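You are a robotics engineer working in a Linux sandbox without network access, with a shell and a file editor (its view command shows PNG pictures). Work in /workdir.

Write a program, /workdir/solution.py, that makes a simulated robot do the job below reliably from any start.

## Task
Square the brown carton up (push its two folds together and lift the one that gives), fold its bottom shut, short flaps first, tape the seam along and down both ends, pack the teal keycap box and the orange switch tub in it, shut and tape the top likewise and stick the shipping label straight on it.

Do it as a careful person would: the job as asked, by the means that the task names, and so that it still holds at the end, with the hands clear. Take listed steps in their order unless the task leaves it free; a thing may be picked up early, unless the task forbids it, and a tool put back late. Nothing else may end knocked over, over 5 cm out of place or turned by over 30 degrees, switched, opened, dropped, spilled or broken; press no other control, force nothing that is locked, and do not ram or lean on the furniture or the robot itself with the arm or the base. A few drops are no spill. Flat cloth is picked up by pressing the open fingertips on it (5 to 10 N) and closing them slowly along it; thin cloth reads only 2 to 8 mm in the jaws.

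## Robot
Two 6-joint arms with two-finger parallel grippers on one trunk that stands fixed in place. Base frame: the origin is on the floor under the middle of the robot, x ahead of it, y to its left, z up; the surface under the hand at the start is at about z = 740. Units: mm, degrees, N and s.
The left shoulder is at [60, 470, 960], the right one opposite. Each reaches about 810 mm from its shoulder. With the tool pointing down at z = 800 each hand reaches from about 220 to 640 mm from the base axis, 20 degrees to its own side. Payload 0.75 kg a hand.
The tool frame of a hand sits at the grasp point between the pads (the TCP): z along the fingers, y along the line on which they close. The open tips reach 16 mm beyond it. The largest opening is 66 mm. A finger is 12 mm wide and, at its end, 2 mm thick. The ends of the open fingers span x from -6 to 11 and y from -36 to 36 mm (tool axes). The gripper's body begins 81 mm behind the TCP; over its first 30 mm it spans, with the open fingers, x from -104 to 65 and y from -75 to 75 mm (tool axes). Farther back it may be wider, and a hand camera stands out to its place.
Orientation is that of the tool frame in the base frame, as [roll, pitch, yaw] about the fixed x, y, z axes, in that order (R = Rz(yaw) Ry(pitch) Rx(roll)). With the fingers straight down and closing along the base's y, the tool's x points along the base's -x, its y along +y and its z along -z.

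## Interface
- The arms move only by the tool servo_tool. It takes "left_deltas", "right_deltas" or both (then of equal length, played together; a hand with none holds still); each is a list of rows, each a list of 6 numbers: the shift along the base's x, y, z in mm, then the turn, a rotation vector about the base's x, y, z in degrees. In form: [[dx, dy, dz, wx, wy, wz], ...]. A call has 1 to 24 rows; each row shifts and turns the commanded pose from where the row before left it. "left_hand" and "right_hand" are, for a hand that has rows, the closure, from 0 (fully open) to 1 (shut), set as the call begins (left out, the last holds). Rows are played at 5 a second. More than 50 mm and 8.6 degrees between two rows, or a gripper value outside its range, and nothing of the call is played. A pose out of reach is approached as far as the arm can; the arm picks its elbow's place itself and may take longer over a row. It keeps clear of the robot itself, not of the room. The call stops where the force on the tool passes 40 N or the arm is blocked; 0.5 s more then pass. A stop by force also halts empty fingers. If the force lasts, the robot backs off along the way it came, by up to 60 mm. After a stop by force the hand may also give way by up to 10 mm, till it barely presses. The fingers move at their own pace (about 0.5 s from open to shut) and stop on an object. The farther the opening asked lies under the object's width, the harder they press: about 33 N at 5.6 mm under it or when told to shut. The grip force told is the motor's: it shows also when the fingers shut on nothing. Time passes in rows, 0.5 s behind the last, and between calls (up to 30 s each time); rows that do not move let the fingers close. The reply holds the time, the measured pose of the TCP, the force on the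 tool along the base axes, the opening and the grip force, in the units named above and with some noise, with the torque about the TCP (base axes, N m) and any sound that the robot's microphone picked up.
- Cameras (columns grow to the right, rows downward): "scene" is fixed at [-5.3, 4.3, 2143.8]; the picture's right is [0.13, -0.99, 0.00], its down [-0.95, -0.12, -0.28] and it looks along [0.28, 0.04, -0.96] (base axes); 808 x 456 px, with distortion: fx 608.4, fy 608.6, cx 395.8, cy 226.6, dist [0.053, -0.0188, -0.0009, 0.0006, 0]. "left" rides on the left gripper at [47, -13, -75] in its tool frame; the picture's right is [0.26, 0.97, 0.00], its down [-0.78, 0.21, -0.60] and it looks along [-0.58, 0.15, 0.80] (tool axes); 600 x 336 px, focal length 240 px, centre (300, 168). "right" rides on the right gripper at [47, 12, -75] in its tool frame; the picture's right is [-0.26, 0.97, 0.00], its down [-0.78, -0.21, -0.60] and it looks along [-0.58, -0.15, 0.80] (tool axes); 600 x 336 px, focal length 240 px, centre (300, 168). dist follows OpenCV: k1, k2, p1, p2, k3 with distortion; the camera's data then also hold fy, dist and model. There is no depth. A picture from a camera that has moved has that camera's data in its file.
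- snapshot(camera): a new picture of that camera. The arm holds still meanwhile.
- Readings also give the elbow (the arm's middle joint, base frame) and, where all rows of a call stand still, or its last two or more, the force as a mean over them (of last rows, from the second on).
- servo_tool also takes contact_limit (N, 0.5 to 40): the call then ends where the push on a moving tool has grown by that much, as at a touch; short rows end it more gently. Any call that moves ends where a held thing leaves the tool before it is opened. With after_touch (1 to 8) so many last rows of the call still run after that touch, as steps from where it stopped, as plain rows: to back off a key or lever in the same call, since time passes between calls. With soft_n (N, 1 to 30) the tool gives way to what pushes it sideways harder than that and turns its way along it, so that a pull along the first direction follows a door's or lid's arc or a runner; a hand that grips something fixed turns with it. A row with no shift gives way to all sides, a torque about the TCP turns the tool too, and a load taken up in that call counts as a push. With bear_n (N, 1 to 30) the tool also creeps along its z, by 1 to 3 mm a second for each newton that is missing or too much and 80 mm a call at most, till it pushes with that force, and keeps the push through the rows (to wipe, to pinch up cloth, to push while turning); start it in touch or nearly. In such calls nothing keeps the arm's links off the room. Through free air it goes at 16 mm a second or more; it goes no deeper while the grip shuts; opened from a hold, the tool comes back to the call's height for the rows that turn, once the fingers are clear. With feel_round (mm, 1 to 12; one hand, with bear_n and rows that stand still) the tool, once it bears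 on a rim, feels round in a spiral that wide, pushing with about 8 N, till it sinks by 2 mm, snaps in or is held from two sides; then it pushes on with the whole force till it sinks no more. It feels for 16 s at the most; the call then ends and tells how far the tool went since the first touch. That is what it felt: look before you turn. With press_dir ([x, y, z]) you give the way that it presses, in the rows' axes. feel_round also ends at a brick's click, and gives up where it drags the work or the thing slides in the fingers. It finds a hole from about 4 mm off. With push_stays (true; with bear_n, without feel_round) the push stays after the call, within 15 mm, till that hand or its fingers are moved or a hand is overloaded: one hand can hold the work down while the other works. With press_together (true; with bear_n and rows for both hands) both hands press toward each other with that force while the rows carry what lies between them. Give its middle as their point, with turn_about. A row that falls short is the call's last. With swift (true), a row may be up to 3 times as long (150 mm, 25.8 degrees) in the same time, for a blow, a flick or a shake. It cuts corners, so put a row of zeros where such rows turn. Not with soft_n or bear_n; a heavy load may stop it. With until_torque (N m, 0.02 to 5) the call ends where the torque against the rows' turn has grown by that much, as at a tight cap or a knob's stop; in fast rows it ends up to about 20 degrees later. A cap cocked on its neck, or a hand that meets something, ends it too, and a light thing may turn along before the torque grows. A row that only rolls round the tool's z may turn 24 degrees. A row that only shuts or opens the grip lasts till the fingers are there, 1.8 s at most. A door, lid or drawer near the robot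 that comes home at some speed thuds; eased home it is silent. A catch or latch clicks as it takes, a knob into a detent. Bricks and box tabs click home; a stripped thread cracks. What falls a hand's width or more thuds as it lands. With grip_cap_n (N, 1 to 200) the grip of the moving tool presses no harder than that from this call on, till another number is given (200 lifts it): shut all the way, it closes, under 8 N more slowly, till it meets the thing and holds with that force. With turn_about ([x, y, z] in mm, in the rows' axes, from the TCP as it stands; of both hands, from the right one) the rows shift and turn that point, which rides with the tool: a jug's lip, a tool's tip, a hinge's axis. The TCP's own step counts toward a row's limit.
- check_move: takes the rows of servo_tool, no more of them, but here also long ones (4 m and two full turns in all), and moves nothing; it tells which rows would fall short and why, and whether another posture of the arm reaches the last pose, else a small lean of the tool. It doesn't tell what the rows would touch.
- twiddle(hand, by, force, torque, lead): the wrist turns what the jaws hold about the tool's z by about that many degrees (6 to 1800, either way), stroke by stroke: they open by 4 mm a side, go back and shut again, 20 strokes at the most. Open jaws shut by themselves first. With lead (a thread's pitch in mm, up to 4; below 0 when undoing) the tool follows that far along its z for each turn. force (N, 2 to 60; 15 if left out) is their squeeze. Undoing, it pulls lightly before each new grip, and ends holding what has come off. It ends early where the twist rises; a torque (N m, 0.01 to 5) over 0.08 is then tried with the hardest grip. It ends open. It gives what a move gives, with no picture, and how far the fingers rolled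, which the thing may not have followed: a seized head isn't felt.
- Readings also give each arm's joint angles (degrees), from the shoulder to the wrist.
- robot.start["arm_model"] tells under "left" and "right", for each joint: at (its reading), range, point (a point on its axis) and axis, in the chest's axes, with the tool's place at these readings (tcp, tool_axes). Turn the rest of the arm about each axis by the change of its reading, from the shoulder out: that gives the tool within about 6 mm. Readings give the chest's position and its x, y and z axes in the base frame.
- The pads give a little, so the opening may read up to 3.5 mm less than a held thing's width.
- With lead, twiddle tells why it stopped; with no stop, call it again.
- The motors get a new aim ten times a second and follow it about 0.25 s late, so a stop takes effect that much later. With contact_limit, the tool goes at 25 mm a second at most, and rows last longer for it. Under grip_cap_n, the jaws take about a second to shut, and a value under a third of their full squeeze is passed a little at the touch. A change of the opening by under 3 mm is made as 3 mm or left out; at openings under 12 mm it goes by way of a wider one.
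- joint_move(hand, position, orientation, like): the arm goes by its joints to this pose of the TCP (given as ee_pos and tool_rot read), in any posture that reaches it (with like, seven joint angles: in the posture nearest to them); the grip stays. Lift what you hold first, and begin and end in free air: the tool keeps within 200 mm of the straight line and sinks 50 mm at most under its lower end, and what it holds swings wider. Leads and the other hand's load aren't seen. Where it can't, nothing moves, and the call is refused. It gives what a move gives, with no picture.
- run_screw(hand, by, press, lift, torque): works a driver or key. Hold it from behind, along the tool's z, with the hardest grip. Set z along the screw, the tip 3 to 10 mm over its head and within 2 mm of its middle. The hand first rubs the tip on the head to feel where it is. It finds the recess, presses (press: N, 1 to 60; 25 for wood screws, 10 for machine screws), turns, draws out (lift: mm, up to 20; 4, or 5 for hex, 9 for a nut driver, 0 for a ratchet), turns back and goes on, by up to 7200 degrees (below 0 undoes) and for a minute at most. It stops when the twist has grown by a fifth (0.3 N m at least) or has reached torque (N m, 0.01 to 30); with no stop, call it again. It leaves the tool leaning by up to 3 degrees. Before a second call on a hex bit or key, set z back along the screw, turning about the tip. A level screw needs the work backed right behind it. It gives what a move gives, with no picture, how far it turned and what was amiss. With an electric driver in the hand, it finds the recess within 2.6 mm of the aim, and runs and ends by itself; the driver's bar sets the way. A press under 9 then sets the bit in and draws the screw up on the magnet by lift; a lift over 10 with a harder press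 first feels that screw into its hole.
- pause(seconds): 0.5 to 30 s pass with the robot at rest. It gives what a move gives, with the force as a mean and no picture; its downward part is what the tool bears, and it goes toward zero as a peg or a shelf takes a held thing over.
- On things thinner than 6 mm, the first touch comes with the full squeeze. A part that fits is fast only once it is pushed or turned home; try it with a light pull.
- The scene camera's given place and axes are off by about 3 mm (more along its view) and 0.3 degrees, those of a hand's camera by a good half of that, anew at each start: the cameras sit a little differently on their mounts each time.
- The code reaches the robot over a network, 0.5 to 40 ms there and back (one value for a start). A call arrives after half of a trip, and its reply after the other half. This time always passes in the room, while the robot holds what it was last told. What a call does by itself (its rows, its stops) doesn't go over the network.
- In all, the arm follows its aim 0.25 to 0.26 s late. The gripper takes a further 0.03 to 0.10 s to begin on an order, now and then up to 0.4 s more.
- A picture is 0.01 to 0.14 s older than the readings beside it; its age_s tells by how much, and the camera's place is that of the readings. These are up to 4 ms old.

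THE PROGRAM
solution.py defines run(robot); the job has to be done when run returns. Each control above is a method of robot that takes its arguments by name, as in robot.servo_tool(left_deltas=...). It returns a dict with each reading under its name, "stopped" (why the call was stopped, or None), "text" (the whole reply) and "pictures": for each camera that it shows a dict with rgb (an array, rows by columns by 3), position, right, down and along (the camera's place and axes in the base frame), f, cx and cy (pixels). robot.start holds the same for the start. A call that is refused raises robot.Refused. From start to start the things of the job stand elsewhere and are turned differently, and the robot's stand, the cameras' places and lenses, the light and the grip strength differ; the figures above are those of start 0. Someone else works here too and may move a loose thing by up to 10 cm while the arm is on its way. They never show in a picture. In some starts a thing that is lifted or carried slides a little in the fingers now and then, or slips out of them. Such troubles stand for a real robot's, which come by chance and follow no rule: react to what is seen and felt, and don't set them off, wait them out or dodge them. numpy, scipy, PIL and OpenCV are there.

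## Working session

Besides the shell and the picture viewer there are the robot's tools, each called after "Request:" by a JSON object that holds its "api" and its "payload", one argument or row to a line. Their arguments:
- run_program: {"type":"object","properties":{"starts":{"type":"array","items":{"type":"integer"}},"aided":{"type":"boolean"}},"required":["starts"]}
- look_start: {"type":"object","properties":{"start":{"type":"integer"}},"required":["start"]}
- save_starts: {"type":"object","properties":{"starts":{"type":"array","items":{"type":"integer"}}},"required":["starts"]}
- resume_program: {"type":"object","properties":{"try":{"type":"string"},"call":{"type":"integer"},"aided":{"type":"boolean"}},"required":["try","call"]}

Start 0 reads:
t: 0.0
left_ee_pos: [360.2, 212.2, 1024.0]
left_tool_rot: [179.2, -1.0, 179.8]
left_ft_force: [-0.3, 0.0, 0.8]
left_ft_torque: [0.0, -0.05, 0.01]
left_grip_width: 66.1
left_gripper_force: 0.0
left_joint angles: [40.6, 8.1, 0.0, 86.7, 0.0, 86.6, 40.4]
left_elbow: [137.0, 404.0, 1249.0]
right_ee_pos: [344.4, -70.9, 1001.0]
right_tool_rot: [-178.9, -0.8, -179.6]
right_ft_force: [-0.2, -0.2, 1.0]
right_ft_torque: [0.06, 0.02, 0.0]
right_grip_width: 66.1
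right_gripper_force: 0.1
right_joint angles: [54.5, 28.3, 0.0, 60.7, 0.0, 92.3, 54.1]
right_elbow: [173.0, -311.0, 1195.9]
chest position: [0.2, 0.0, 960.0]
chest axes: [[1.0, 0.0, 0.0], [0.0, 1.0, 0.0], [0.0, 0.0, 1.0]]
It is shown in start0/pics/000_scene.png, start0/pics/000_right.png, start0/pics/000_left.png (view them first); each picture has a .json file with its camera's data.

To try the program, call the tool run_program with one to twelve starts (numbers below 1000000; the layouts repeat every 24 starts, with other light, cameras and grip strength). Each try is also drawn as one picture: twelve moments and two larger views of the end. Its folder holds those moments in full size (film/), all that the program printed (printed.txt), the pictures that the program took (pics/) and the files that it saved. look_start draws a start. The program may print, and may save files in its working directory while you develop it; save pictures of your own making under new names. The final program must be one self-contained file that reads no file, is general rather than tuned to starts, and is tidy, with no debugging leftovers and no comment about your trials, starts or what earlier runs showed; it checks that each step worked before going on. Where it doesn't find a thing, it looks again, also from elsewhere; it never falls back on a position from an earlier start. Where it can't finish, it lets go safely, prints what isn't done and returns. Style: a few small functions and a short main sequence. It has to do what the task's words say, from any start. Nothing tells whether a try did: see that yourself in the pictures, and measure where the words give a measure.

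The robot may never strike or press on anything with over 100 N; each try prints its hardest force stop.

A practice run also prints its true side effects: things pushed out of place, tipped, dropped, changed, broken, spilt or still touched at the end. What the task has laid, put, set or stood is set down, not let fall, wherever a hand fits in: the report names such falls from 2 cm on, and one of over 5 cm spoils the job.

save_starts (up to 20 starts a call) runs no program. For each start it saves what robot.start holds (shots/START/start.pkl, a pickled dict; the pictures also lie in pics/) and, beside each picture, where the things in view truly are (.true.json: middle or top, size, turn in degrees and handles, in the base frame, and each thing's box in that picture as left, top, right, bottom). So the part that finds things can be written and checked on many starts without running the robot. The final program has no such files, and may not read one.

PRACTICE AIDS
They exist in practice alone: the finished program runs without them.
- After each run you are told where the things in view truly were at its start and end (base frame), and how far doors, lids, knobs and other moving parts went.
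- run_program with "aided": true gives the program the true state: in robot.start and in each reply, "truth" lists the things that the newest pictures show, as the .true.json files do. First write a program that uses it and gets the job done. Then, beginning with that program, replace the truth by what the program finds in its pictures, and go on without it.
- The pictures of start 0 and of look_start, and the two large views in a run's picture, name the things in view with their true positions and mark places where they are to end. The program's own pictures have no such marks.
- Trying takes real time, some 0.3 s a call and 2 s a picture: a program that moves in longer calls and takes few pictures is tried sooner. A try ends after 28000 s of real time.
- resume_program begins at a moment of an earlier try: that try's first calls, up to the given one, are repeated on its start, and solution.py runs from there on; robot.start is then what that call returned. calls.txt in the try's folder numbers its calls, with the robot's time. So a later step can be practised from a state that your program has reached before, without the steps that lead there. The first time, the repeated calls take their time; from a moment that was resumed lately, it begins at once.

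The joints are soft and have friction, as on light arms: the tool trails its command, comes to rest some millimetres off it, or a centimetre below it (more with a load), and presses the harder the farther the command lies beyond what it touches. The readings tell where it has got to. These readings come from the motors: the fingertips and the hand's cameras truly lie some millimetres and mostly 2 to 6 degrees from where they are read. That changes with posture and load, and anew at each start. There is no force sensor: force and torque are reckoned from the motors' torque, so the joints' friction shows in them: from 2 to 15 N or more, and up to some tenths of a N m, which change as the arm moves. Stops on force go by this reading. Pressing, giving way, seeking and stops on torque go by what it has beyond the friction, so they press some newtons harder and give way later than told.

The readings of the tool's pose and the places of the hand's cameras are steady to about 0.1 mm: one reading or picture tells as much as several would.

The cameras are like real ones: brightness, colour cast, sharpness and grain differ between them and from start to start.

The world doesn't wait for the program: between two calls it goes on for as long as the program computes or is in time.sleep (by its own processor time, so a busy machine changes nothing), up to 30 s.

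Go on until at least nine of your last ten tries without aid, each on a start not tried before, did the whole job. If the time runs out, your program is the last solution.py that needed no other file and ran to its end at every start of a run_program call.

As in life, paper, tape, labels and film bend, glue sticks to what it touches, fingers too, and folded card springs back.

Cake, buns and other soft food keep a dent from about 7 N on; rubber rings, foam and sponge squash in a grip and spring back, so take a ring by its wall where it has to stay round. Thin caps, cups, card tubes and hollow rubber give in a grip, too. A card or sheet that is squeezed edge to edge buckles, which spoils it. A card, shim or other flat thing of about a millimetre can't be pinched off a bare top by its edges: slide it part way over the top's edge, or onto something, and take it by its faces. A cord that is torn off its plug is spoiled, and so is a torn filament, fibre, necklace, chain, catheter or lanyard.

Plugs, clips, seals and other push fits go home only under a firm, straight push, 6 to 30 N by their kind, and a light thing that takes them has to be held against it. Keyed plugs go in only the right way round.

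```bash
cd /workdir; ls -laR . | head -50; cat start0/pics/*.json; nproc; free -g; python3 -V
```

```text
.:
total 16
drwxr-xr-x  4 agent agent 4096 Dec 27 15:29 .
drwxr-xr-x 22 root  root  4096 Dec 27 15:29 ..
drwxr-xr-x  2 agent agent 4096 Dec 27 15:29 pics
drwxr-xr-x  3 agent agent 4096 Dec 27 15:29 start0

./pics:
total 8
drwxr-xr-x 2 agent agent 4096 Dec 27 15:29 .
drwxr-xr-x 4 agent agent 4096 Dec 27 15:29 ..

./start0:
total 12
drwxr-xr-x 3 agent agent 4096 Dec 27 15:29 .
drwxr-xr-x 4 agent agent 4096 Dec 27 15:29 ..
drwxr-xr-x 2 agent agent 4096 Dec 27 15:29 pics

./start0/pics:
total 1048
drwxr-xr-x 2 agent agent   4096 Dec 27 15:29 .
drwxr-xr-x 3 agent agent   4096 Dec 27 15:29 ..
-rw-r--r-- 1 agent agent    195 Jan  1  1970 000_left.json
-rw-r--r-- 1 agent agent 253630 Jan  1  1970 000_left.png
-rw-r--r-- 1 agent agent    196 Jan  1  1970 000_right.json
-rw-r--r-- 1 agent agent 270270 Jan  1  1970 000_right.png
-rw-r--r-- 1 agent agent    268 Jan  1  1970 000_scene.json
-rw-r--r-- 1 agent agent 526321 Jan  1  1970 000_scene.png
{"position": [314.9, 198.0, 1100.7], "right": [-0.2523, 0.9675, 0.0191], "down": [0.7865, 0.1935, 0.5866], "along": [0.5638, 0.163, -0.8097], "f": 239.5, "cx": 300.0, "cy": 168.0, "age_s": 0.054}{"position": [299.8, -58.0, 1077.6], "right": [0.2497, 0.9681, -0.0208], "down": [0.7846, -0.1897, 0.5902], "along": [0.5674, -0.1636, -0.807], "f": 239.5, "cx": 300.0, "cy": 168.0, "age_s": 0.05}{"position": [-5.3, 4.3, 2143.8], "right": [0.13, -0.9915, 0.0], "down": [-0.9508, -0.1247, -0.2835], "along": [0.2811, 0.0369, -0.959], "f": 608.4, "cx": 395.8, "cy": 226.6, "fy": 608.6, "dist": [0.053, -0.0188, -0.0009, 0.0006, 0], "model": "radial", "age_s": 0.097}2
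               total        used        free      shared  buff/cache   available
Mem:               3           0           3           0           0           3
Swap:              0           0           0
Python 3.13.15
```

View /workdir/start0/pics/000_scene.png

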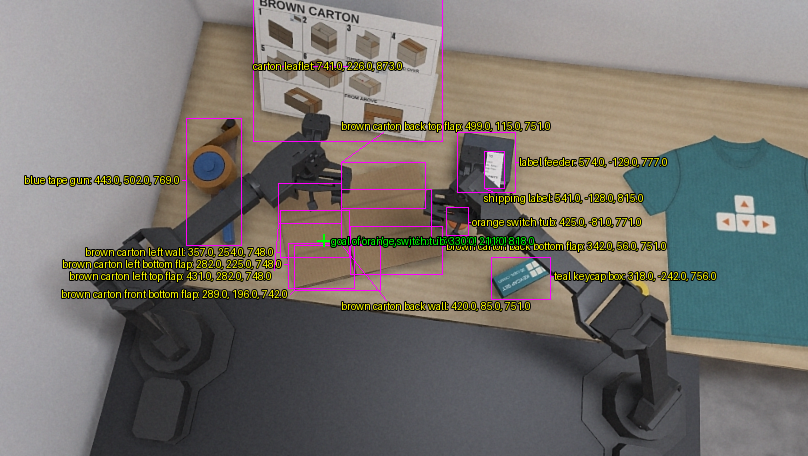

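View /workdir/start0/pics/000_right.png

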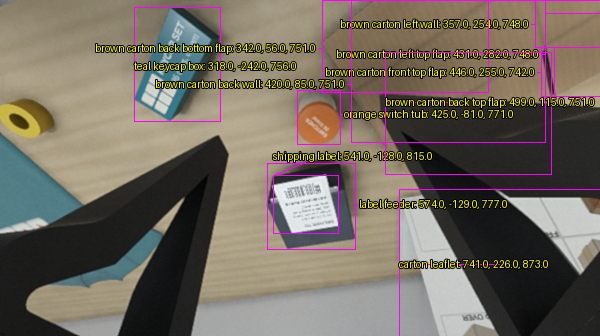

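View /workdir/start0/pics/000_left.png

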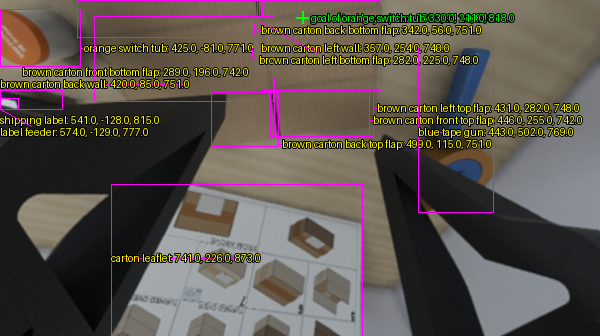

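Request:
{"api": "save_starts", "payload": {
  "starts": [0,1,2,3,4,5,6,7,8,9,10,11]
}}

```text
shots/0: start.pkl, pics/000_scene.true.json, pics/000_right.true.json, pics/000_left.true.json
shots/1: start.pkl, pics/000_scene.true.json, pics/000_right.true.json, pics/000_left.true.json
shots/2: start.pkl, pics/000_scene.true.json, pics/000_right.true.json, pics/000_left.true.json
shots/3: start.pkl, pics/000_scene.true.json, pics/000_right.true.json, pics/000_left.true.json
shots/4: start.pkl, pics/000_scene.true.json, pics/000_right.true.json, pics/000_left.true.json
shots/5: start.pkl, pics/000_scene.true.json, pics/000_right.true.json, pics/000_left.true.json
shots/6: start.pkl, pics/000_scene.true.json, pics/000_right.true.json, pics/000_left.true.json
shots/7: start.pkl, pics/000_scene.true.json, pics/000_right.true.json, pics/000_left.true.json
shots/8: start.pkl, pics/000_scene.true.json, pics/000_right.true.json, pics/000_left.true.json
shots/9: start.pkl, pics/000_scene.true.json, pics/000_right.true.json, pics/000_left.true.json
shots/10: start.pkl, pics/000_scene.true.json, pics/000_right.true.json, pics/000_left.true.json
shots/11: start.pkl, pics/000_scene.true.json, pics/000_right.true.json, pics/000_left.true.json
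```

Request:
{"api": "look_start", "payload": {
  "start": 1
}}

```text
t: 0.0
left_ee_pos: [315.6, 161.1, 1047.7]
left_tool_rot: [179.1, -0.6, 179.8]
left_ft_force: [-0.1, -0.3, -0.5]
left_ft_torque: [0.0, -0.01, -0.01]
left_grip_width: 66.0
left_gripper_force: 0.0
left_joint angles: [50.4, 8.8, 0.0, 81.2, 0.0, 91.1, 50.2]
left_elbow: [127.0, 388.8, 1247.1]
right_ee_pos: [346.4, -64.0, 1005.5]
right_tool_rot: [-178.9, -0.8, -179.6]
right_ft_force: [-0.3, 0.4, 0.1]
right_ft_torque: [0.01, 0.01, -0.02]
right_grip_width: 66.0
right_gripper_force: 0.1
right_joint angles: [54.8, 30.1, 0.0, 57.0, 0.0, 94.3, 54.3]
right_elbow: [176.1, -304.9, 1190.1]
chest position: [0.1, -0.1, 960.0]
chest axes: [[1.0, 0.0, 0.0], [0.0, 1.0, 0.0], [0.0, 0.0, 1.0]]
pictures: runs/002_start1/pics/000_scene.png, runs/002_start1/pics/000_right.png, runs/002_start1/pics/000_left.png
```

```bash
cd /workdir; ls -R shots/0; cat shots/0/pics/000_scene.true.json; python3 -c "
import pickle,pprint
s=pickle.load(open('shots/0/start.pkl','rb'))
for k,v in s.items():
    if k=='pictures':
        for c,p in v.items(): print(c,{a:(b if a!='rgb' else b.shape) for a,b in p.items()})
    else: print(k,':',v)
"
```

```text
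shots/0:
pics
start.pkl

shots/0/pics:
000_left.json
000_left.png
000_left.true.json
000_right.json
000_right.png
000_right.true.json
000_scene.json
000_scene.png
000_scene.true.json
{"time_s": 0.0, "things": [{"name": "teal keycap box", "centre": [318.0, -242.0, 756.0], "size": [130.0, 50.0, 32.0], "yaw": 125.0, "tilt": 0, "foot_top_z": [740.0, 772.0], "box": [491, 257, 550, 299]}, {"name": "brown carton inside", "top": [330.0, 211.0, 818.0], "size": [198.0, 138.0], "yaw": -69.0}, {"name": "orange switch tub", "centre": [425.0, -81.0, 771.0], "size": [54.0, 54.0, 62.0], "yaw": -147.0, "tilt": 0, "foot_top_z": [740.0, 802.0], "box": [446, 207, 468, 235]}, {"name": "shipping label", "centre": [541.0, -128.0, 815.0], "size": [76.0, 100.0, 0.0], "yaw": -92.0, "tilt": 0, "foot_top_z": [814.0, 816.0], "box": [484, 151, 504, 188]}, {"name": "brown carton left wall", "centre": [357.0, 254.0, 748.0], "moves": "turns", "axis": [-0.94, -0.35, 0.0], "pivot": [383.0, 183.0, 749.0], "now": 2.0, "shut_open": [90.0, 0.0], "box": [280, 210, 349, 257]}, {"name": "brown carton back bottom flap", "centre": [342.0, 56.0, 751.0], "handles": [[326.0, 13.0, 751.0]], "moves": "turns", "axis": [0.35, -0.94, 0.0], "pivot": [378.0, 69.0, 751.0], "now": 0.0, "shut_open": [90.0, 0.0], "box": [350, 226, 442, 274]}, {"name": "brown carton left bottom flap", "centre": [282.0, 225.0, 748.0], "handles": [[263.0, 192.0, 749.0]], "moves": "turns", "axis": [0.35, -0.93, 0.03], "pivot": [318.0, 239.0, 748.0], "now": 0.0, "shut_open": [90.0, 0.0], "box": [288, 243, 354, 288]}, {"name": "brown carton left top flap", "centre": [431.0, 282.0, 748.0], "handles": [[459.0, 292.0, 748.0]], "moves": "turns", "axis": [-0.35, 0.93, -0.03], "pivot": [396.0, 268.0, 748.0], "now": 0.0, "shut_open": [90.0, 0.0], "box": [278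, 183, 341, 223]}, {"name": "brown carton front bottom flap", "centre": [289.0, 196.0, 742.0], "handles": [[249.0, 217.0, 742.0]], "moves": "turns", "axis": [-0.35, 0.94, 0.0], "pivot": [325.0, 209.0, 742.0], "now": 0.0, "shut_open": [90.0, 0.0], "box": [294, 245, 380, 290]}, {"name": "brown carton front top flap", "centre": [446.0, 255.0, 742.0], "handles": [[474.0, 266.0, 742.0]], "moves": "turns", "axis": [0.35, -0.94, 0.0], "pivot": [410.0, 242.0, 742.0], "now": 0.0, "shut_open": [90.0, 0.0]}, {"name": "brown carton back wall", "centre": [420.0, 85.0, 751.0], "moves": "turns", "axis": [-0.94, -0.35, 0.0], "pivot": [458.0, -13.0, 749.0], "now": 178.0, "shut_open": [90.0, 0.0], "box": [341, 189, 431, 244]}, {"name": "brown carton back top flap", "centre": [499.0, 115.0, 751.0], "handles": [[527.0, 125.0, 751.0]], "moves": "turns", "axis": [-0.35, 0.94, 0.0], "pivot": [463.0, 101.0, 751.0], "now": 0.0, "shut_open": [90.0, 0.0], "box": [341, 162, 425, 208]}, {"name": "label feeder", "centre": [574.0, -129.0, 777.0], "size": [120.0, 118.0, 75.0], "yaw": -92.0, "tilt": 0, "foot_top_z": [740.0, 815.0], "box": [457, 132, 515, 192]}, {"name": "blue tape gun", "centre": [443.0, 502.0, 769.0], "size": [307.0, 125.0, 58.0], "yaw": 17.0, "tilt": 0, "foot_top_z": [740.0, 798.0], "handles": [[359.0, 459.0, 769.0]], "box": [186, 118, 241, 245]}, {"name": "carton leaflet", "centre": [741.0, 226.0, 873.0], "size": [420.0, 193.0, 265.0], "yaw": -94.0, "tilt": 0, "foot_top_z": [740.0, 1005.0], "box": [253, -6, 442, 141]}]}stopped : None
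text : t: 0.0
left_ee_pos: [360.2, 212.2, 1024.0]
left_tool_rot: [179.2, -1.0, 179.8]
left_ft_force: [-0.3, 0.0, 0.8]
left_ft_torque: [0.0, -0.05, 0.01]
left_grip_width: 66.1
left_gripper_force: 0.0
left_joint angles: [40.6, 8.1, 0.0, 86.7, 0.0, 86.6, 40.4]
left_elbow: [137.0, 404.0, 1249.0]
right_ee_pos: [344.4, -70.9, 1001.0]
right_tool_rot: [-178.9, -0.8, -179.6]
right_ft_force: [-0.2, -0.2, 1.0]
right_ft_torque: [0.06, 0.02, 0.0]
right_grip_width: 66.1
right_gripper_force: 0.1
right_joint angles: [54.5, 28.3, 0.0, 60.7, 0.0, 92.3, 54.1]
right_elbow: [173.0, -311.0, 1195.9]
chest position: [0.2, 0.0, 960.0]
chest axes: [[1.0, 0.0, 0.0], [0.0, 1.0, 0.0], [0.0, 0.0, 1.0]]
t : 0.0
left_ee_pos : [360.2, 212.2, 1024.0]
left_tool_rot : [179.2, -1.0, 179.8]
left_ft_force : [-0.3, 0.0, 0.8]
left_ft_torque : [0.0, -0.05, 0.01]
left_grip_width : 66.1
left_gripper_force : 0.0
left_joint angles : [40.6, 8.1, 0.0, 86.7, 0.0, 86.6, 40.4]
left_elbow : [137.0, 404.0, 1249.0]
right_ee_pos : [344.4, -70.9, 1001.0]
right_tool_rot : [-178.9, -0.8, -179.6]
right_ft_force : [-0.2, -0.2, 1.0]
right_ft_torque : [0.06, 0.02, 0.0]
right_grip_width : 66.1
right_gripper_force : 0.1
right_joint angles : [54.5, 28.3, 0.0, 60.7, 0.0, 92.3, 54.1]
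right_elbow : [173.0, -311.0, 1195.9]
chest position : [0.2, 0.0, 960.0]
chest axes : [[1.0, 0.0, 0.0], [0.0, 1.0, 0.0], [0.0, 0.0, 1.0]]
scene {'position': array([  -5.3,    4.3, 2143.8]), 'right': array([ 0.13  , -0.9915,  0.    ]), 'down': array([-0.9508, -0.1247, -0.2835]), 'along': array([ 0.2811,  0.0369, -0.959 ]), 'f': 608.4, 'cx': 395.8, 'cy': 226.6, 'fy': 608.6, 'dist': array([ 0.053 , -0.0188, -0.0009,  0.0006,  0.    ]), 'model': 'radial', 'age_s': 0.097, 'rgb': (456, 808, 3)}
right {'position': array([ 299.8,  -58. , 1077.6]), 'right': array([ 0.2497,  0.9681, -0.0208]), 'down': array([ 0.7846, -0.1897,  0.5902]), 'along': array([ 0.5674, -0.1636, -0.807 ]), 'f': 239.5, 'cx': 300.0, 'cy': 168.0, 'age_s': 0.05, 'rgb': (336, 600, 3)}
left {'position': array([ 314.9,  198. , 1100.7]), 'right': array([-0.2523,  0.9675,  0.0191]), 'down': array([0.7865, 0.1935, 0.5866]), 'along': array([ 0.5638,  0.163 , -0.8097]), 'f': 239.5, 'cx': 300.0, 'cy': 168.0, 'age_s': 0.054, 'rgb': (336, 600, 3)}
arm_model : {'left': {'at': [40.64, 8.09, 0.0, 86.66, 0.01, 86.56, 40.43], 'range': [[-175.0, 175.0], [-104.0, 70.0], [0.0, 0.0], [2.0, 178.0], [-175.0, 175.0], [-105.0, 126.0], [-175.0, 175.0]], 'point': [[60.0, 470.0, -48.0], [60.0, 470.0, 0.0], [60.0, 470.0, 0.0], [136.8, 404.1, 288.6], [288.0, 274.3, 272.1], [363.6, 209.4, 263.8], [361.8, 211.0, 159.1]], 'axis': [[0.0, 0.0, -1.0], [0.6513, 0.7589, 0.0], [0.0, 0.0, 0.0], [0.6513, 0.7589, 0.0], [-0.7562, 0.649, 0.0829], [0.6512, 0.7589, -0.0002], [0.0175, -0.0148, 0.9997]], 'slides': [False, False, False, False, False, False, False], 'tcp': [360.2, 212.4, 64.1], 'tool_axes': [[-0.9999, 0.0027, 0.0167], [0.0029, 0.9999, 0.0147], [-0.0167, 0.0148, -0.9998]]}, 'right': {'at': [54.52, 28.34, 0.0, 60.69, 0.03, 92.3, 54.07], 'range':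 [[-175.0, 175.0], [-104.0, 70.0], [0.0, 0.0], [2.0, 178.0], [-175.0, 175.0], [-105.0, 126.0], [-175.0, 175.0]], 'point': [[60.0, -470.0, -48.1], [60.0, -470.0, 0.0], [60.0, -470.0, 0.0], [173.1, -311.3, 235.8], [289.2, -148.5, 239.1], [347.2, -67.1, 240.8], [345.8, -69.1, 136.1]], 'axis': [[0.0, 0.0, 1.0], [-0.8143, 0.5805, 0.0], [0.0, 0.0, 0.0], [-0.8143, 0.5805, 0.0], [0.5804, 0.8142, 0.0169], [-0.8143, 0.5805, 0.0004], [-0.0139, -0.0187, -0.9997]], 'slides': [False, False, False, False, False, False, False], 'tcp': [344.5, -70.8, 41.1], 'tool_axes': [[-0.9999, -0.007, 0.0132], [-0.0072, 0.9998, -0.0186], [-0.0131, -0.0187, -0.9997]]}}
```

View /workdir/runs/002_start1/pics/000_scene.png

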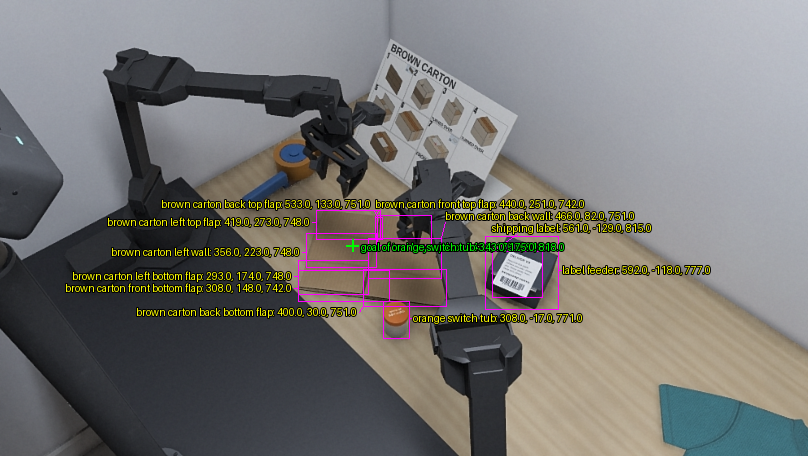

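Request:
{"api": "save_starts", "payload": {
  "starts": [12,13,14,15,16,17,18,19,20,21,22,23,24,25,48,49]
}}

```text
shots/12: start.pkl, pics/000_scene.true.json, pics/000_right.true.json, pics/000_left.true.json
shots/13: start.pkl, pics/000_scene.true.json, pics/000_right.true.json, pics/000_left.true.json
shots/14: start.pkl, pics/000_scene.true.json, pics/000_right.true.json, pics/000_left.true.json
shots/15: start.pkl, pics/000_scene.true.json, pics/000_right.true.json, pics/000_left.true.json
shots/16: start.pkl, pics/000_scene.true.json, pics/000_right.true.json, pics/000_left.true.json
shots/17: start.pkl, pics/000_scene.true.json, pics/000_right.true.json, pics/000_left.true.json
shots/18: start.pkl, pics/000_scene.true.json, pics/000_right.true.json, pics/000_left.true.json
shots/19: start.pkl, pics/000_scene.true.json, pics/000_right.true.json, pics/000_left.true.json
shots/20: start.pkl, pics/000_scene.true.json, pics/000_right.true.json, pics/000_left.true.json
shots/21: start.pkl, pics/000_scene.true.json, pics/000_right.true.json, pics/000_left.true.json
shots/22: start.pkl, pics/000_scene.true.json, pics/000_right.true.json, pics/000_left.true.json
shots/23: start.pkl, pics/000_scene.true.json, pics/000_right.true.json, pics/000_left.true.json
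shots/24: start.pkl, pics/000_scene.true.json, pics/000_right.true.json, pics/000_left.true.json
shots/25: start.pkl, pics/000_scene.true.json, pics/000_right.true.json, pics/000_left.true.json
shots/48: start.pkl, pics/000_scene.true.json, pics/000_right.true.json, pics/000_left.true.json
shots/49: start.pkl, pics/000_scene.true.json, pics/000_right.true.json, pics/000_left.true.json
```

```bash
cd /workdir; mkdir -p v; cat > mont.py <<'E'
import sys,cv2,numpy as np
def mont(ims,cols,scale=1.0,labels=None):
    ims=[cv2.resize(i,None,fx=scale,fy=scale,interpolation=cv2.INTER_AREA if scale<1 else cv2.INTER_CUBIC) for i in ims]
    h=max(i.shape[0] for i in ims); w=max(i.shape[1] for i in ims)
    rows=(len(ims)+cols-1)//cols
    o=np.zeros((rows*h,cols*w,3),np.uint8)
    for k,i in enumerate(ims):
        r,c=divmod(k,cols); o[r*h:r*h+i.shape[0],c*w:c*w+i.shape[1]]=i
        if labels: cv2.putText(o,str(labels[k]),(c*w+4,r*h+16),0,0.55,(0,255,255),1,cv2.LINE_AA)
    return o
if __name__=='__main__':
    out=sys.argv[1]; cols=int(sys.argv[2]); sc=float(sys.argv[3]); fs=sys.argv[4:]
    cv2.imwrite(out,mont([cv2.imread(f) for f in fs],cols,sc,['/'.join(f.split('/')[-3:])[-28:] for f in fs]))
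E
python3 mont.py v/a.png 3 0.8 $(for i in 0 1 2 3 4 5 6 7 8 9 10 11; do echo shots/$i/pics/000_scene.png; done)
```

```text
(no output)
```

View /workdir/v/a.png

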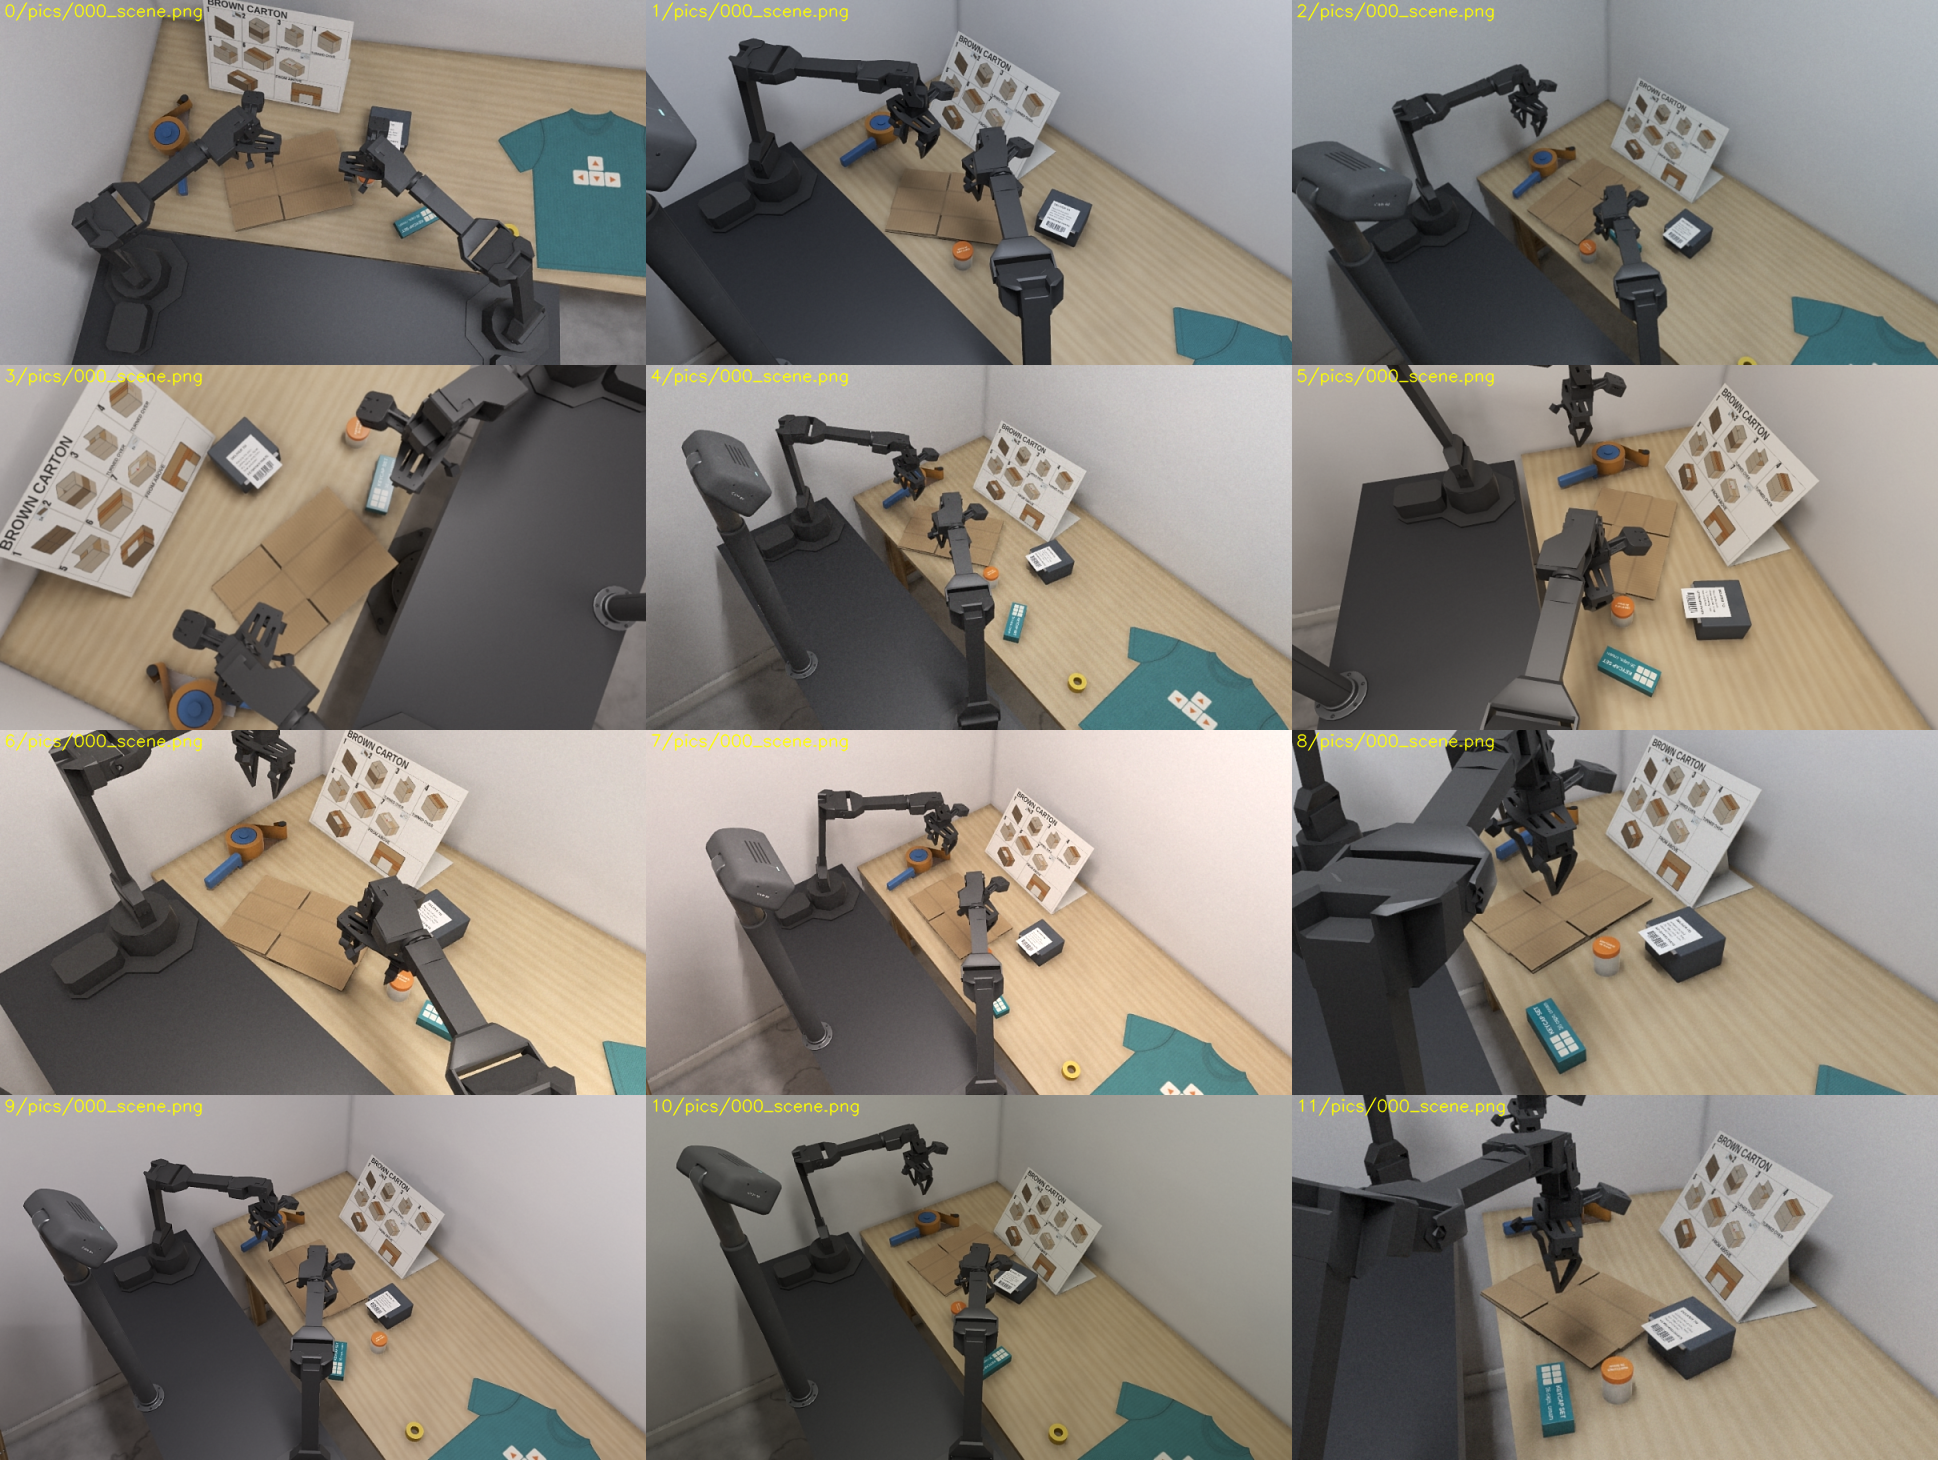

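```bash
cd /workdir; python3 mont.py v/a.png 4 0.6 $(for i in 12 13 14 15 16 17 18 19 20 21 22 23 24 25 48 49; do echo shots/$i/pics/000_scene.png; done)
python3 - <<'E'
import json,glob,pickle,numpy as np
for s in list(range(26))+[48,49]:
    T={}
    for f in glob.glob(f'shots/{s}/pics/*.true.json'):
        for t in json.load(open(f))['things']: T[t['name']]=t
    st=pickle.load(open(f'shots/{s}/start.pkl','rb'))
    def g(n):
        t=T.get(n)
        if not t: return '-'
        c=t.get('centre',t.get('top'))
        return '%4d %4d %4d|%4d'%(*c,t['yaw'])
    print(s,'in',g('brown carton inside'),T['brown carton inside']['size'],'key',g('teal keycap box'),'tub',g('orange switch tub'),'lab',g('shipping label'),'gun',g('blue tape gun'),'leaf',g('carton leaflet'),'cam',st['pictures']['scene']['position'].round(),st['pictures']['scene']['f'])
    if s<24: 
        extra=[n for n in T if not any(k in n for k in ('carton','teal key','orange sw','shipping','feeder','gun'))]
        if extra: print('   ',[(n,T[n].get('centre')) for n in extra])
E
```

```text
0 in  330  211  818| -69 [198.0, 138.0] key  318 -242  756| 125 tub  425  -81  771|-147 lab  541 -128  815| -92 gun  443  502  769|  17 leaf  741  226  873| -94 cam [  -5.    4. 2144.] 608.4
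1 in  343  175  818| -52 [198.0, 138.0] key  372 -166  756|  71 tub  308  -17  771| 157 lab  561 -129  815| -72 gun - leaf - cam [-163. -523. 1870.] 608.4
2 in  590  319  818|-174 [198.0, 138.0] key  480   35  756| -98 tub  355   76  771|  87 lab  604 -105  815| -90 gun  480  489  769|  10 leaf - cam [-232. -634. 2082.] 608.4
3 in  390  281  818|-114 [198.0, 138.0] key  319  -69  756| -81 tub  424 -154  771| -77 lab  599   20  815|-110 gun  448  527  769|  15 leaf - cam [ 326.  270. 1782.] 568.7
4 in  414  258  818| -54 [198.0, 138.0] key  411 -232  756|-144 tub  457  -50  771| 177 lab  634 -122  815|-101 gun  504  537  769|  11 leaf - cam [-259. -821. 2108.] 608.4
5 in  442  386  818|-120 [198.0, 138.0] key  340  -69  756| 139 tub  363   65  771| 155 lab  546   20  815|-103 gun  438  599  769|  14 leaf - cam [ 224. -351. 1596.] 481.5
6 in  302  359  818| -73 [198.0, 138.0] key  399 -127  756| -76 tub  393    6  771| -75 lab  556   65  815|-102 gun  419  613  769|  11 leaf  757  372  873| -94 cam [-101. -225. 1651.] 556.1
7 in  406  270  818| -90 [198.0, 138.0] key  325 -173  756|  81 tub  390  -36  771|-117 lab  554 -105  815| -90 gun  430  489  769|  10 leaf  825  195  873| -90 cam [-218. -760. 2210.] 608.4
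8 in  409  113  818|  14 [198.0, 138.0] key  301 -158  756|  91 tub  465  -48  771| -63 lab  580  -97  815| -91 gun - leaf - cam [ 118. -655. 1422.] 601.3
    [('sticker roll', [366.0, -450.0, 752.0])]
9 in  472  248  818| -95 [198.0, 138.0] key  364 -174  756|  49 tub  513 -202  771|-179 lab  604 -105  815| -90 gun - leaf - cam [-156. -821. 2196.] 608.4
10 in  455  277  818|   8 [198.0, 138.0] key  337 -155  756|-174 tub  354   69  771|-106 lab  569   70  815| -71 gun  467  554  769|   2 leaf - cam [-207. -876. 2055.] 608.4
11 in  339  173  818| -59 [198.0, 138.0] key  320 -137  756| -95 tub  428 -144  771| 175 lab  555  -90  815| -74 gun  443  512  769|  11 leaf - cam [ 258. -680. 1362.] 582.8
12 in  409  263  818| -78 [198.0, 138.0] key  316 -106  756|  72 tub  435  -69  771|  76 lab  601  -49  815|-109 gun  514  509  769|  -2 leaf - cam [  90. -390. 1602.] 522.6
    [('sticker roll', [366.0, -450.0, 752.0])]
13 in  373  253  818|-117 [198.0, 138.0] key  337 -137  756| -83 tub  558  171  771|  93 lab  427 -118  815| -75 gun  426  514  769|  10 leaf - cam [ 236.  143. 1798.] 508.6
14 in  342  279  818| -74 [198.0, 138.0] key  321 -122  756| -93 tub  413  -47  771| -21 lab  571   -1  815| -82 gun  461  559  769|  19 leaf - cam [  67. -295. 1626.] 498.3
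15 in  406  270  818| -90 [198.0, 138.0] key  335 -184  756|  76 tub  347  -42  771| -75 lab  554 -105  815| -90 gun  430  489  769|  10 leaf - cam [ -486. -1080.  1699.] 608.4
16 in  403  291  818| -98 [198.0, 138.0] key  484  -77  756|  62 tub  389 -237  771|  82 lab  642 -112  815|-105 gun  481  506  769|   9 leaf - cam [-124. -603. 1821.] 608.4
17 in  487  404  818|-116 [198.0, 138.0] key  444  -55  756| 119 tub  290  111  771|  81 lab  597   91  815| -55 gun  526  642  769|   1 leaf - cam [   8. -412. 1865.] 608.4
18 in  525  336  818|-169 [198.0, 138.0] key  400  -98  756|  60 tub  465   99  771|-159 lab  593   57  815|-125 gun  529  584  769|  17 leaf - cam [  -4. -562. 1821.] 608.4
19 in  560  311  818| 177 [198.0, 138.0] key  389 -135  756|  84 tub  480 -195  771| -23 lab  604 -105  815| -90 gun  480  489  769|  10 leaf - cam [ 336. -559. 1510.] 489.5
20 in  456  270  818| -90 [198.0, 138.0] key  423 -168  756| 127 tub  459  -53  771| -77 lab  604 -105  815| -90 gun  480  489  769|  10 leaf - cam [ 344.  -86. 1780.] 487.6
21 in  318  178  818|-104 [198.0, 138.0] key  306 -192  756|-114 tub  571   59  771|-167 lab  496 -121  815|-106 gun  428  496  769|  15 leaf  734  209  873| -93 cam [ 218.  335. 1768.] 529.5
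22 in  407  190  818|  -3 [198.0, 138.0] key  348 -174  756|-177 tub  312   53  771| -82 lab  550 -112  815| -56 gun  490  500  769|   0 leaf  796  203  873| -94 cam [-274. -870. 2075.] 608.4
23 in  507  315  818| -99 [198.0, 138.0] key  342 -166  756| -14 tub  433    7  771| 118 lab  617  -42  815| -88 gun  481  548  769|   8 leaf - cam [-213. -804. 2181.] 608.4
24 in  330  211  818| -69 [198.0, 138.0] key  318 -242  756| 125 tub  425  -81  771|-147 lab  541 -128  815| -92 gun  443  502  769|  17 leaf  741  226  873| -94 cam [ 104.  101. 1809.] 514.4
25 in  343  175  818| -52 [198.0, 138.0] key  372 -166  756|  71 tub  308  -17  771| 157 lab  561 -129  815| -72 gun  416  515  769|   5 leaf  716  291  873| -90 cam [-194. -833. 2164.] 608.4
48 in  330  211  818| -69 [198.0, 138.0] key  318 -242  756| 125 tub  425  -81  771|-147 lab  541 -128  815| -92 gun  443  502  769|  17 leaf  741  226  873| -94 cam [-497. -902. 2014.] 608.4
49 in  343  175  818| -52 [198.0, 138.0] key  372 -166  756|  71 tub  308  -17  771| 157 lab  561 -129  815| -72 gun  415  515  769|   5 leaf  715  292  873| -90 cam [  18. -529. 1946.] 608.4
```

View /workdir/v/a.png

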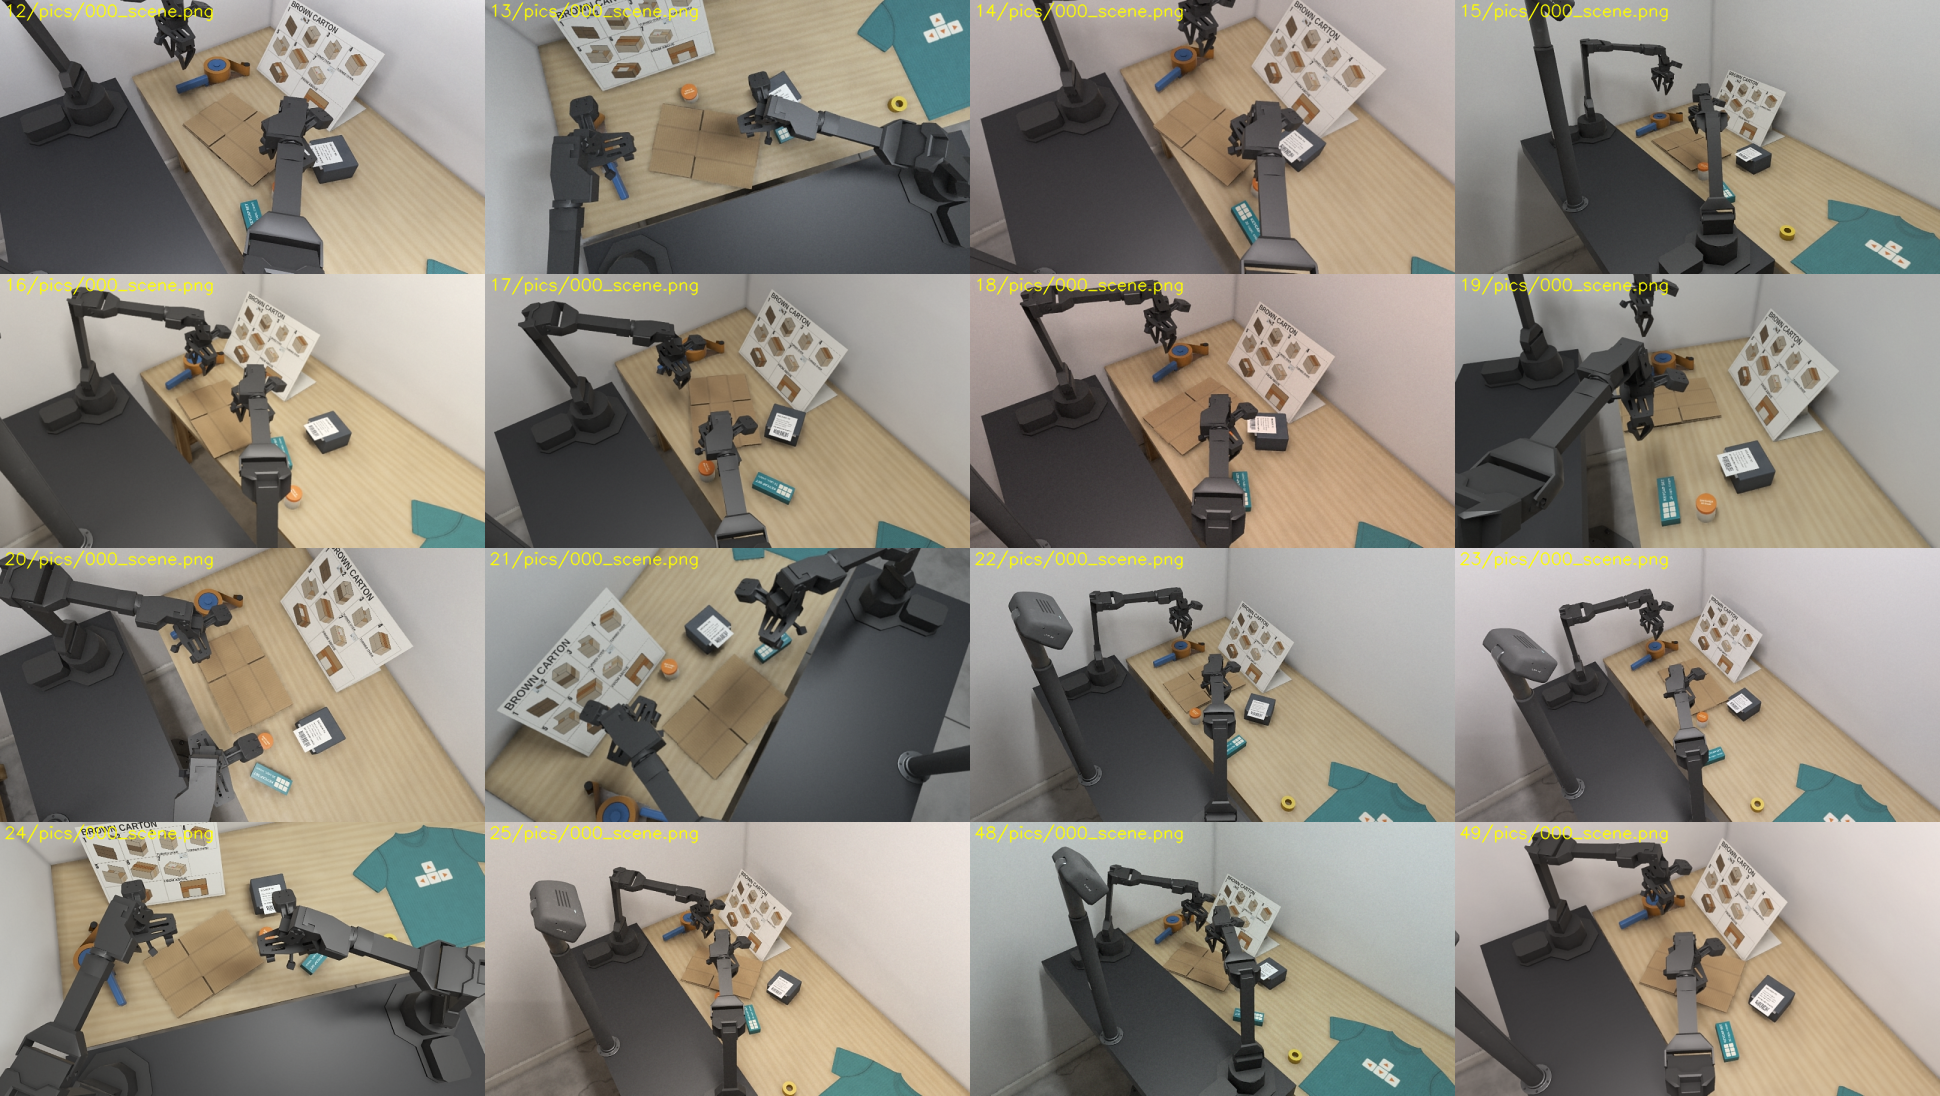

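```bash
cd /workdir; cat > lib0.py <<'E'
import numpy as np, cv2, pickle, json
from scipy.spatial.transform import Rotation as Rot
def rpy(r): return Rot.from_euler('xyz',r,degrees=True).as_matrix()
def rv(v): return Rot.from_rotvec(np.array(v,float),degrees=True).as_matrix()
def unit(v): v=np.array(v,float); return v/np.linalg.norm(v)
def frame(z,x):
    z=unit(z); x=np.array(x,float); x=unit(x-z*(x@z)); return np.stack([x,np.cross(z,x),z],1)
class Bot:
    def __init__(s,robot):
        s.r=robot; s.last=robot.start
        s.cmd={h:s.pose(h) for h in('left','right')}
    def pose(s,h): return np.array(s.last[h+'_ee_pos'],float),rpy(s.last[h+'_tool_rot'])
    def go(s,step=40,turn=8,grip={},still=1,**tg):
        n=1;D={}
        for h,(p,R) in tg.items():
            p0,R0=s.cmd[h]; d=np.array(p,float)-p0; w=Rot.from_matrix(R@R0.T).as_rotvec(degrees=True)
            D[h]=np.r_[d,w]; n=max(n,int(np.ceil(np.linalg.norm(d)/step)),int(np.ceil(np.linalg.norm(w)/turn)))
        rows={h:[list(map(float,D[h]/n))]*n+[[0.]*6]*still for h in D}
        for i in range(0,n+still,24):
            kw={h+'_deltas':rows[h][i:i+24] for h in D}
            kw.update({h+'_hand':g for h,g in grip.items()})
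            s.last=s.r.servo_tool(**kw)
            if s.last['stopped']: print('STOP',s.last['stopped'])
        for h,(p,R) in tg.items():
            s.cmd[h]=(np.array(p,float),R); q,Q=s.pose(h)
            print(h,'err',(q-p).round(1),Rot.from_matrix(Q@R.T).as_rotvec(degrees=True).round(1),'F',s.last[h+'_ft_force'],'j',s.last[h+'_joint angles'])
def camlook(h,eye,at,right):
    # tool pose so that the hand camera is at eye and looks at 'at'
    sg=1 if h=='left' else -1
    C=np.stack([unit([sg*.26,.97,0]),unit([-.78,sg*.21,-.6]),unit([-.58,sg*.15,.8])],1)
    z=unit(np.array(at,float)-eye); W=frame(z,right); R=W@C.T
    u,_,vt=np.linalg.svd(R); R=u@vt
    return np.array(eye,float)-R@np.array([47,-13*sg,-75]),R
E
cat lib0.py > solution.py; cat >> solution.py <<'E'
def run(robot):
    b=Bot(robot)
    print(robot.start['text'])
    D=frame([0,0,-1],[-1,0,0])
    b.go(left=([360,250,1024],D),right=([344,-150,1001],D))
    print(b.last['text']); print(b.last.keys())
    b.go(left=([360,250,1024],D),right=([344,-150,1001],D))
    b.go(left=([360,250,1024],D),right=([344,-150,1001],D))
    b.go(left=([460,226,1000],frame([0.3,0,-1],[-1,0,0])),right=([420,-130,900],D))
    r=robot.snapshot(camera='left'); print(r['text']); robot.snapshot(camera='right')
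    b.go(left=([540,300,960],frame([0.4,0,-1],[-1,0,0])),right=([480,-130,860],D))
    robot.snapshot(camera='left'); robot.snapshot(camera='right')
    b.go(left=([540,150,940],frame([0.4,0,-1],[-1,0,0])),right=([400,-130,830],frame([0.6,0,-1],[-1,0,0])))
    robot.snapshot(camera='left'); robot.snapshot(camera='right')
    b.go(left=([430,490,950],frame([-0.5,0,-1],[-1,0,0])),right=([300,-400,1000],D))
    robot.snapshot(camera='left'); robot.snapshot(camera='scene')
    b.go(left=([500,520,870],frame([-0.6,0,-1],[-1,0,0])))
    robot.snapshot(camera='left')
    b.go(left=([400,470,870],frame([-0.6,0,-1],[-1,0,0])))
    robot.snapshot(camera='left')
    b.go(left=([380,150,950],frame([-0.5,0,-1],[-1,0,0])))
    robot.snapshot(camera='left')
E
```

```text
(no output)
```

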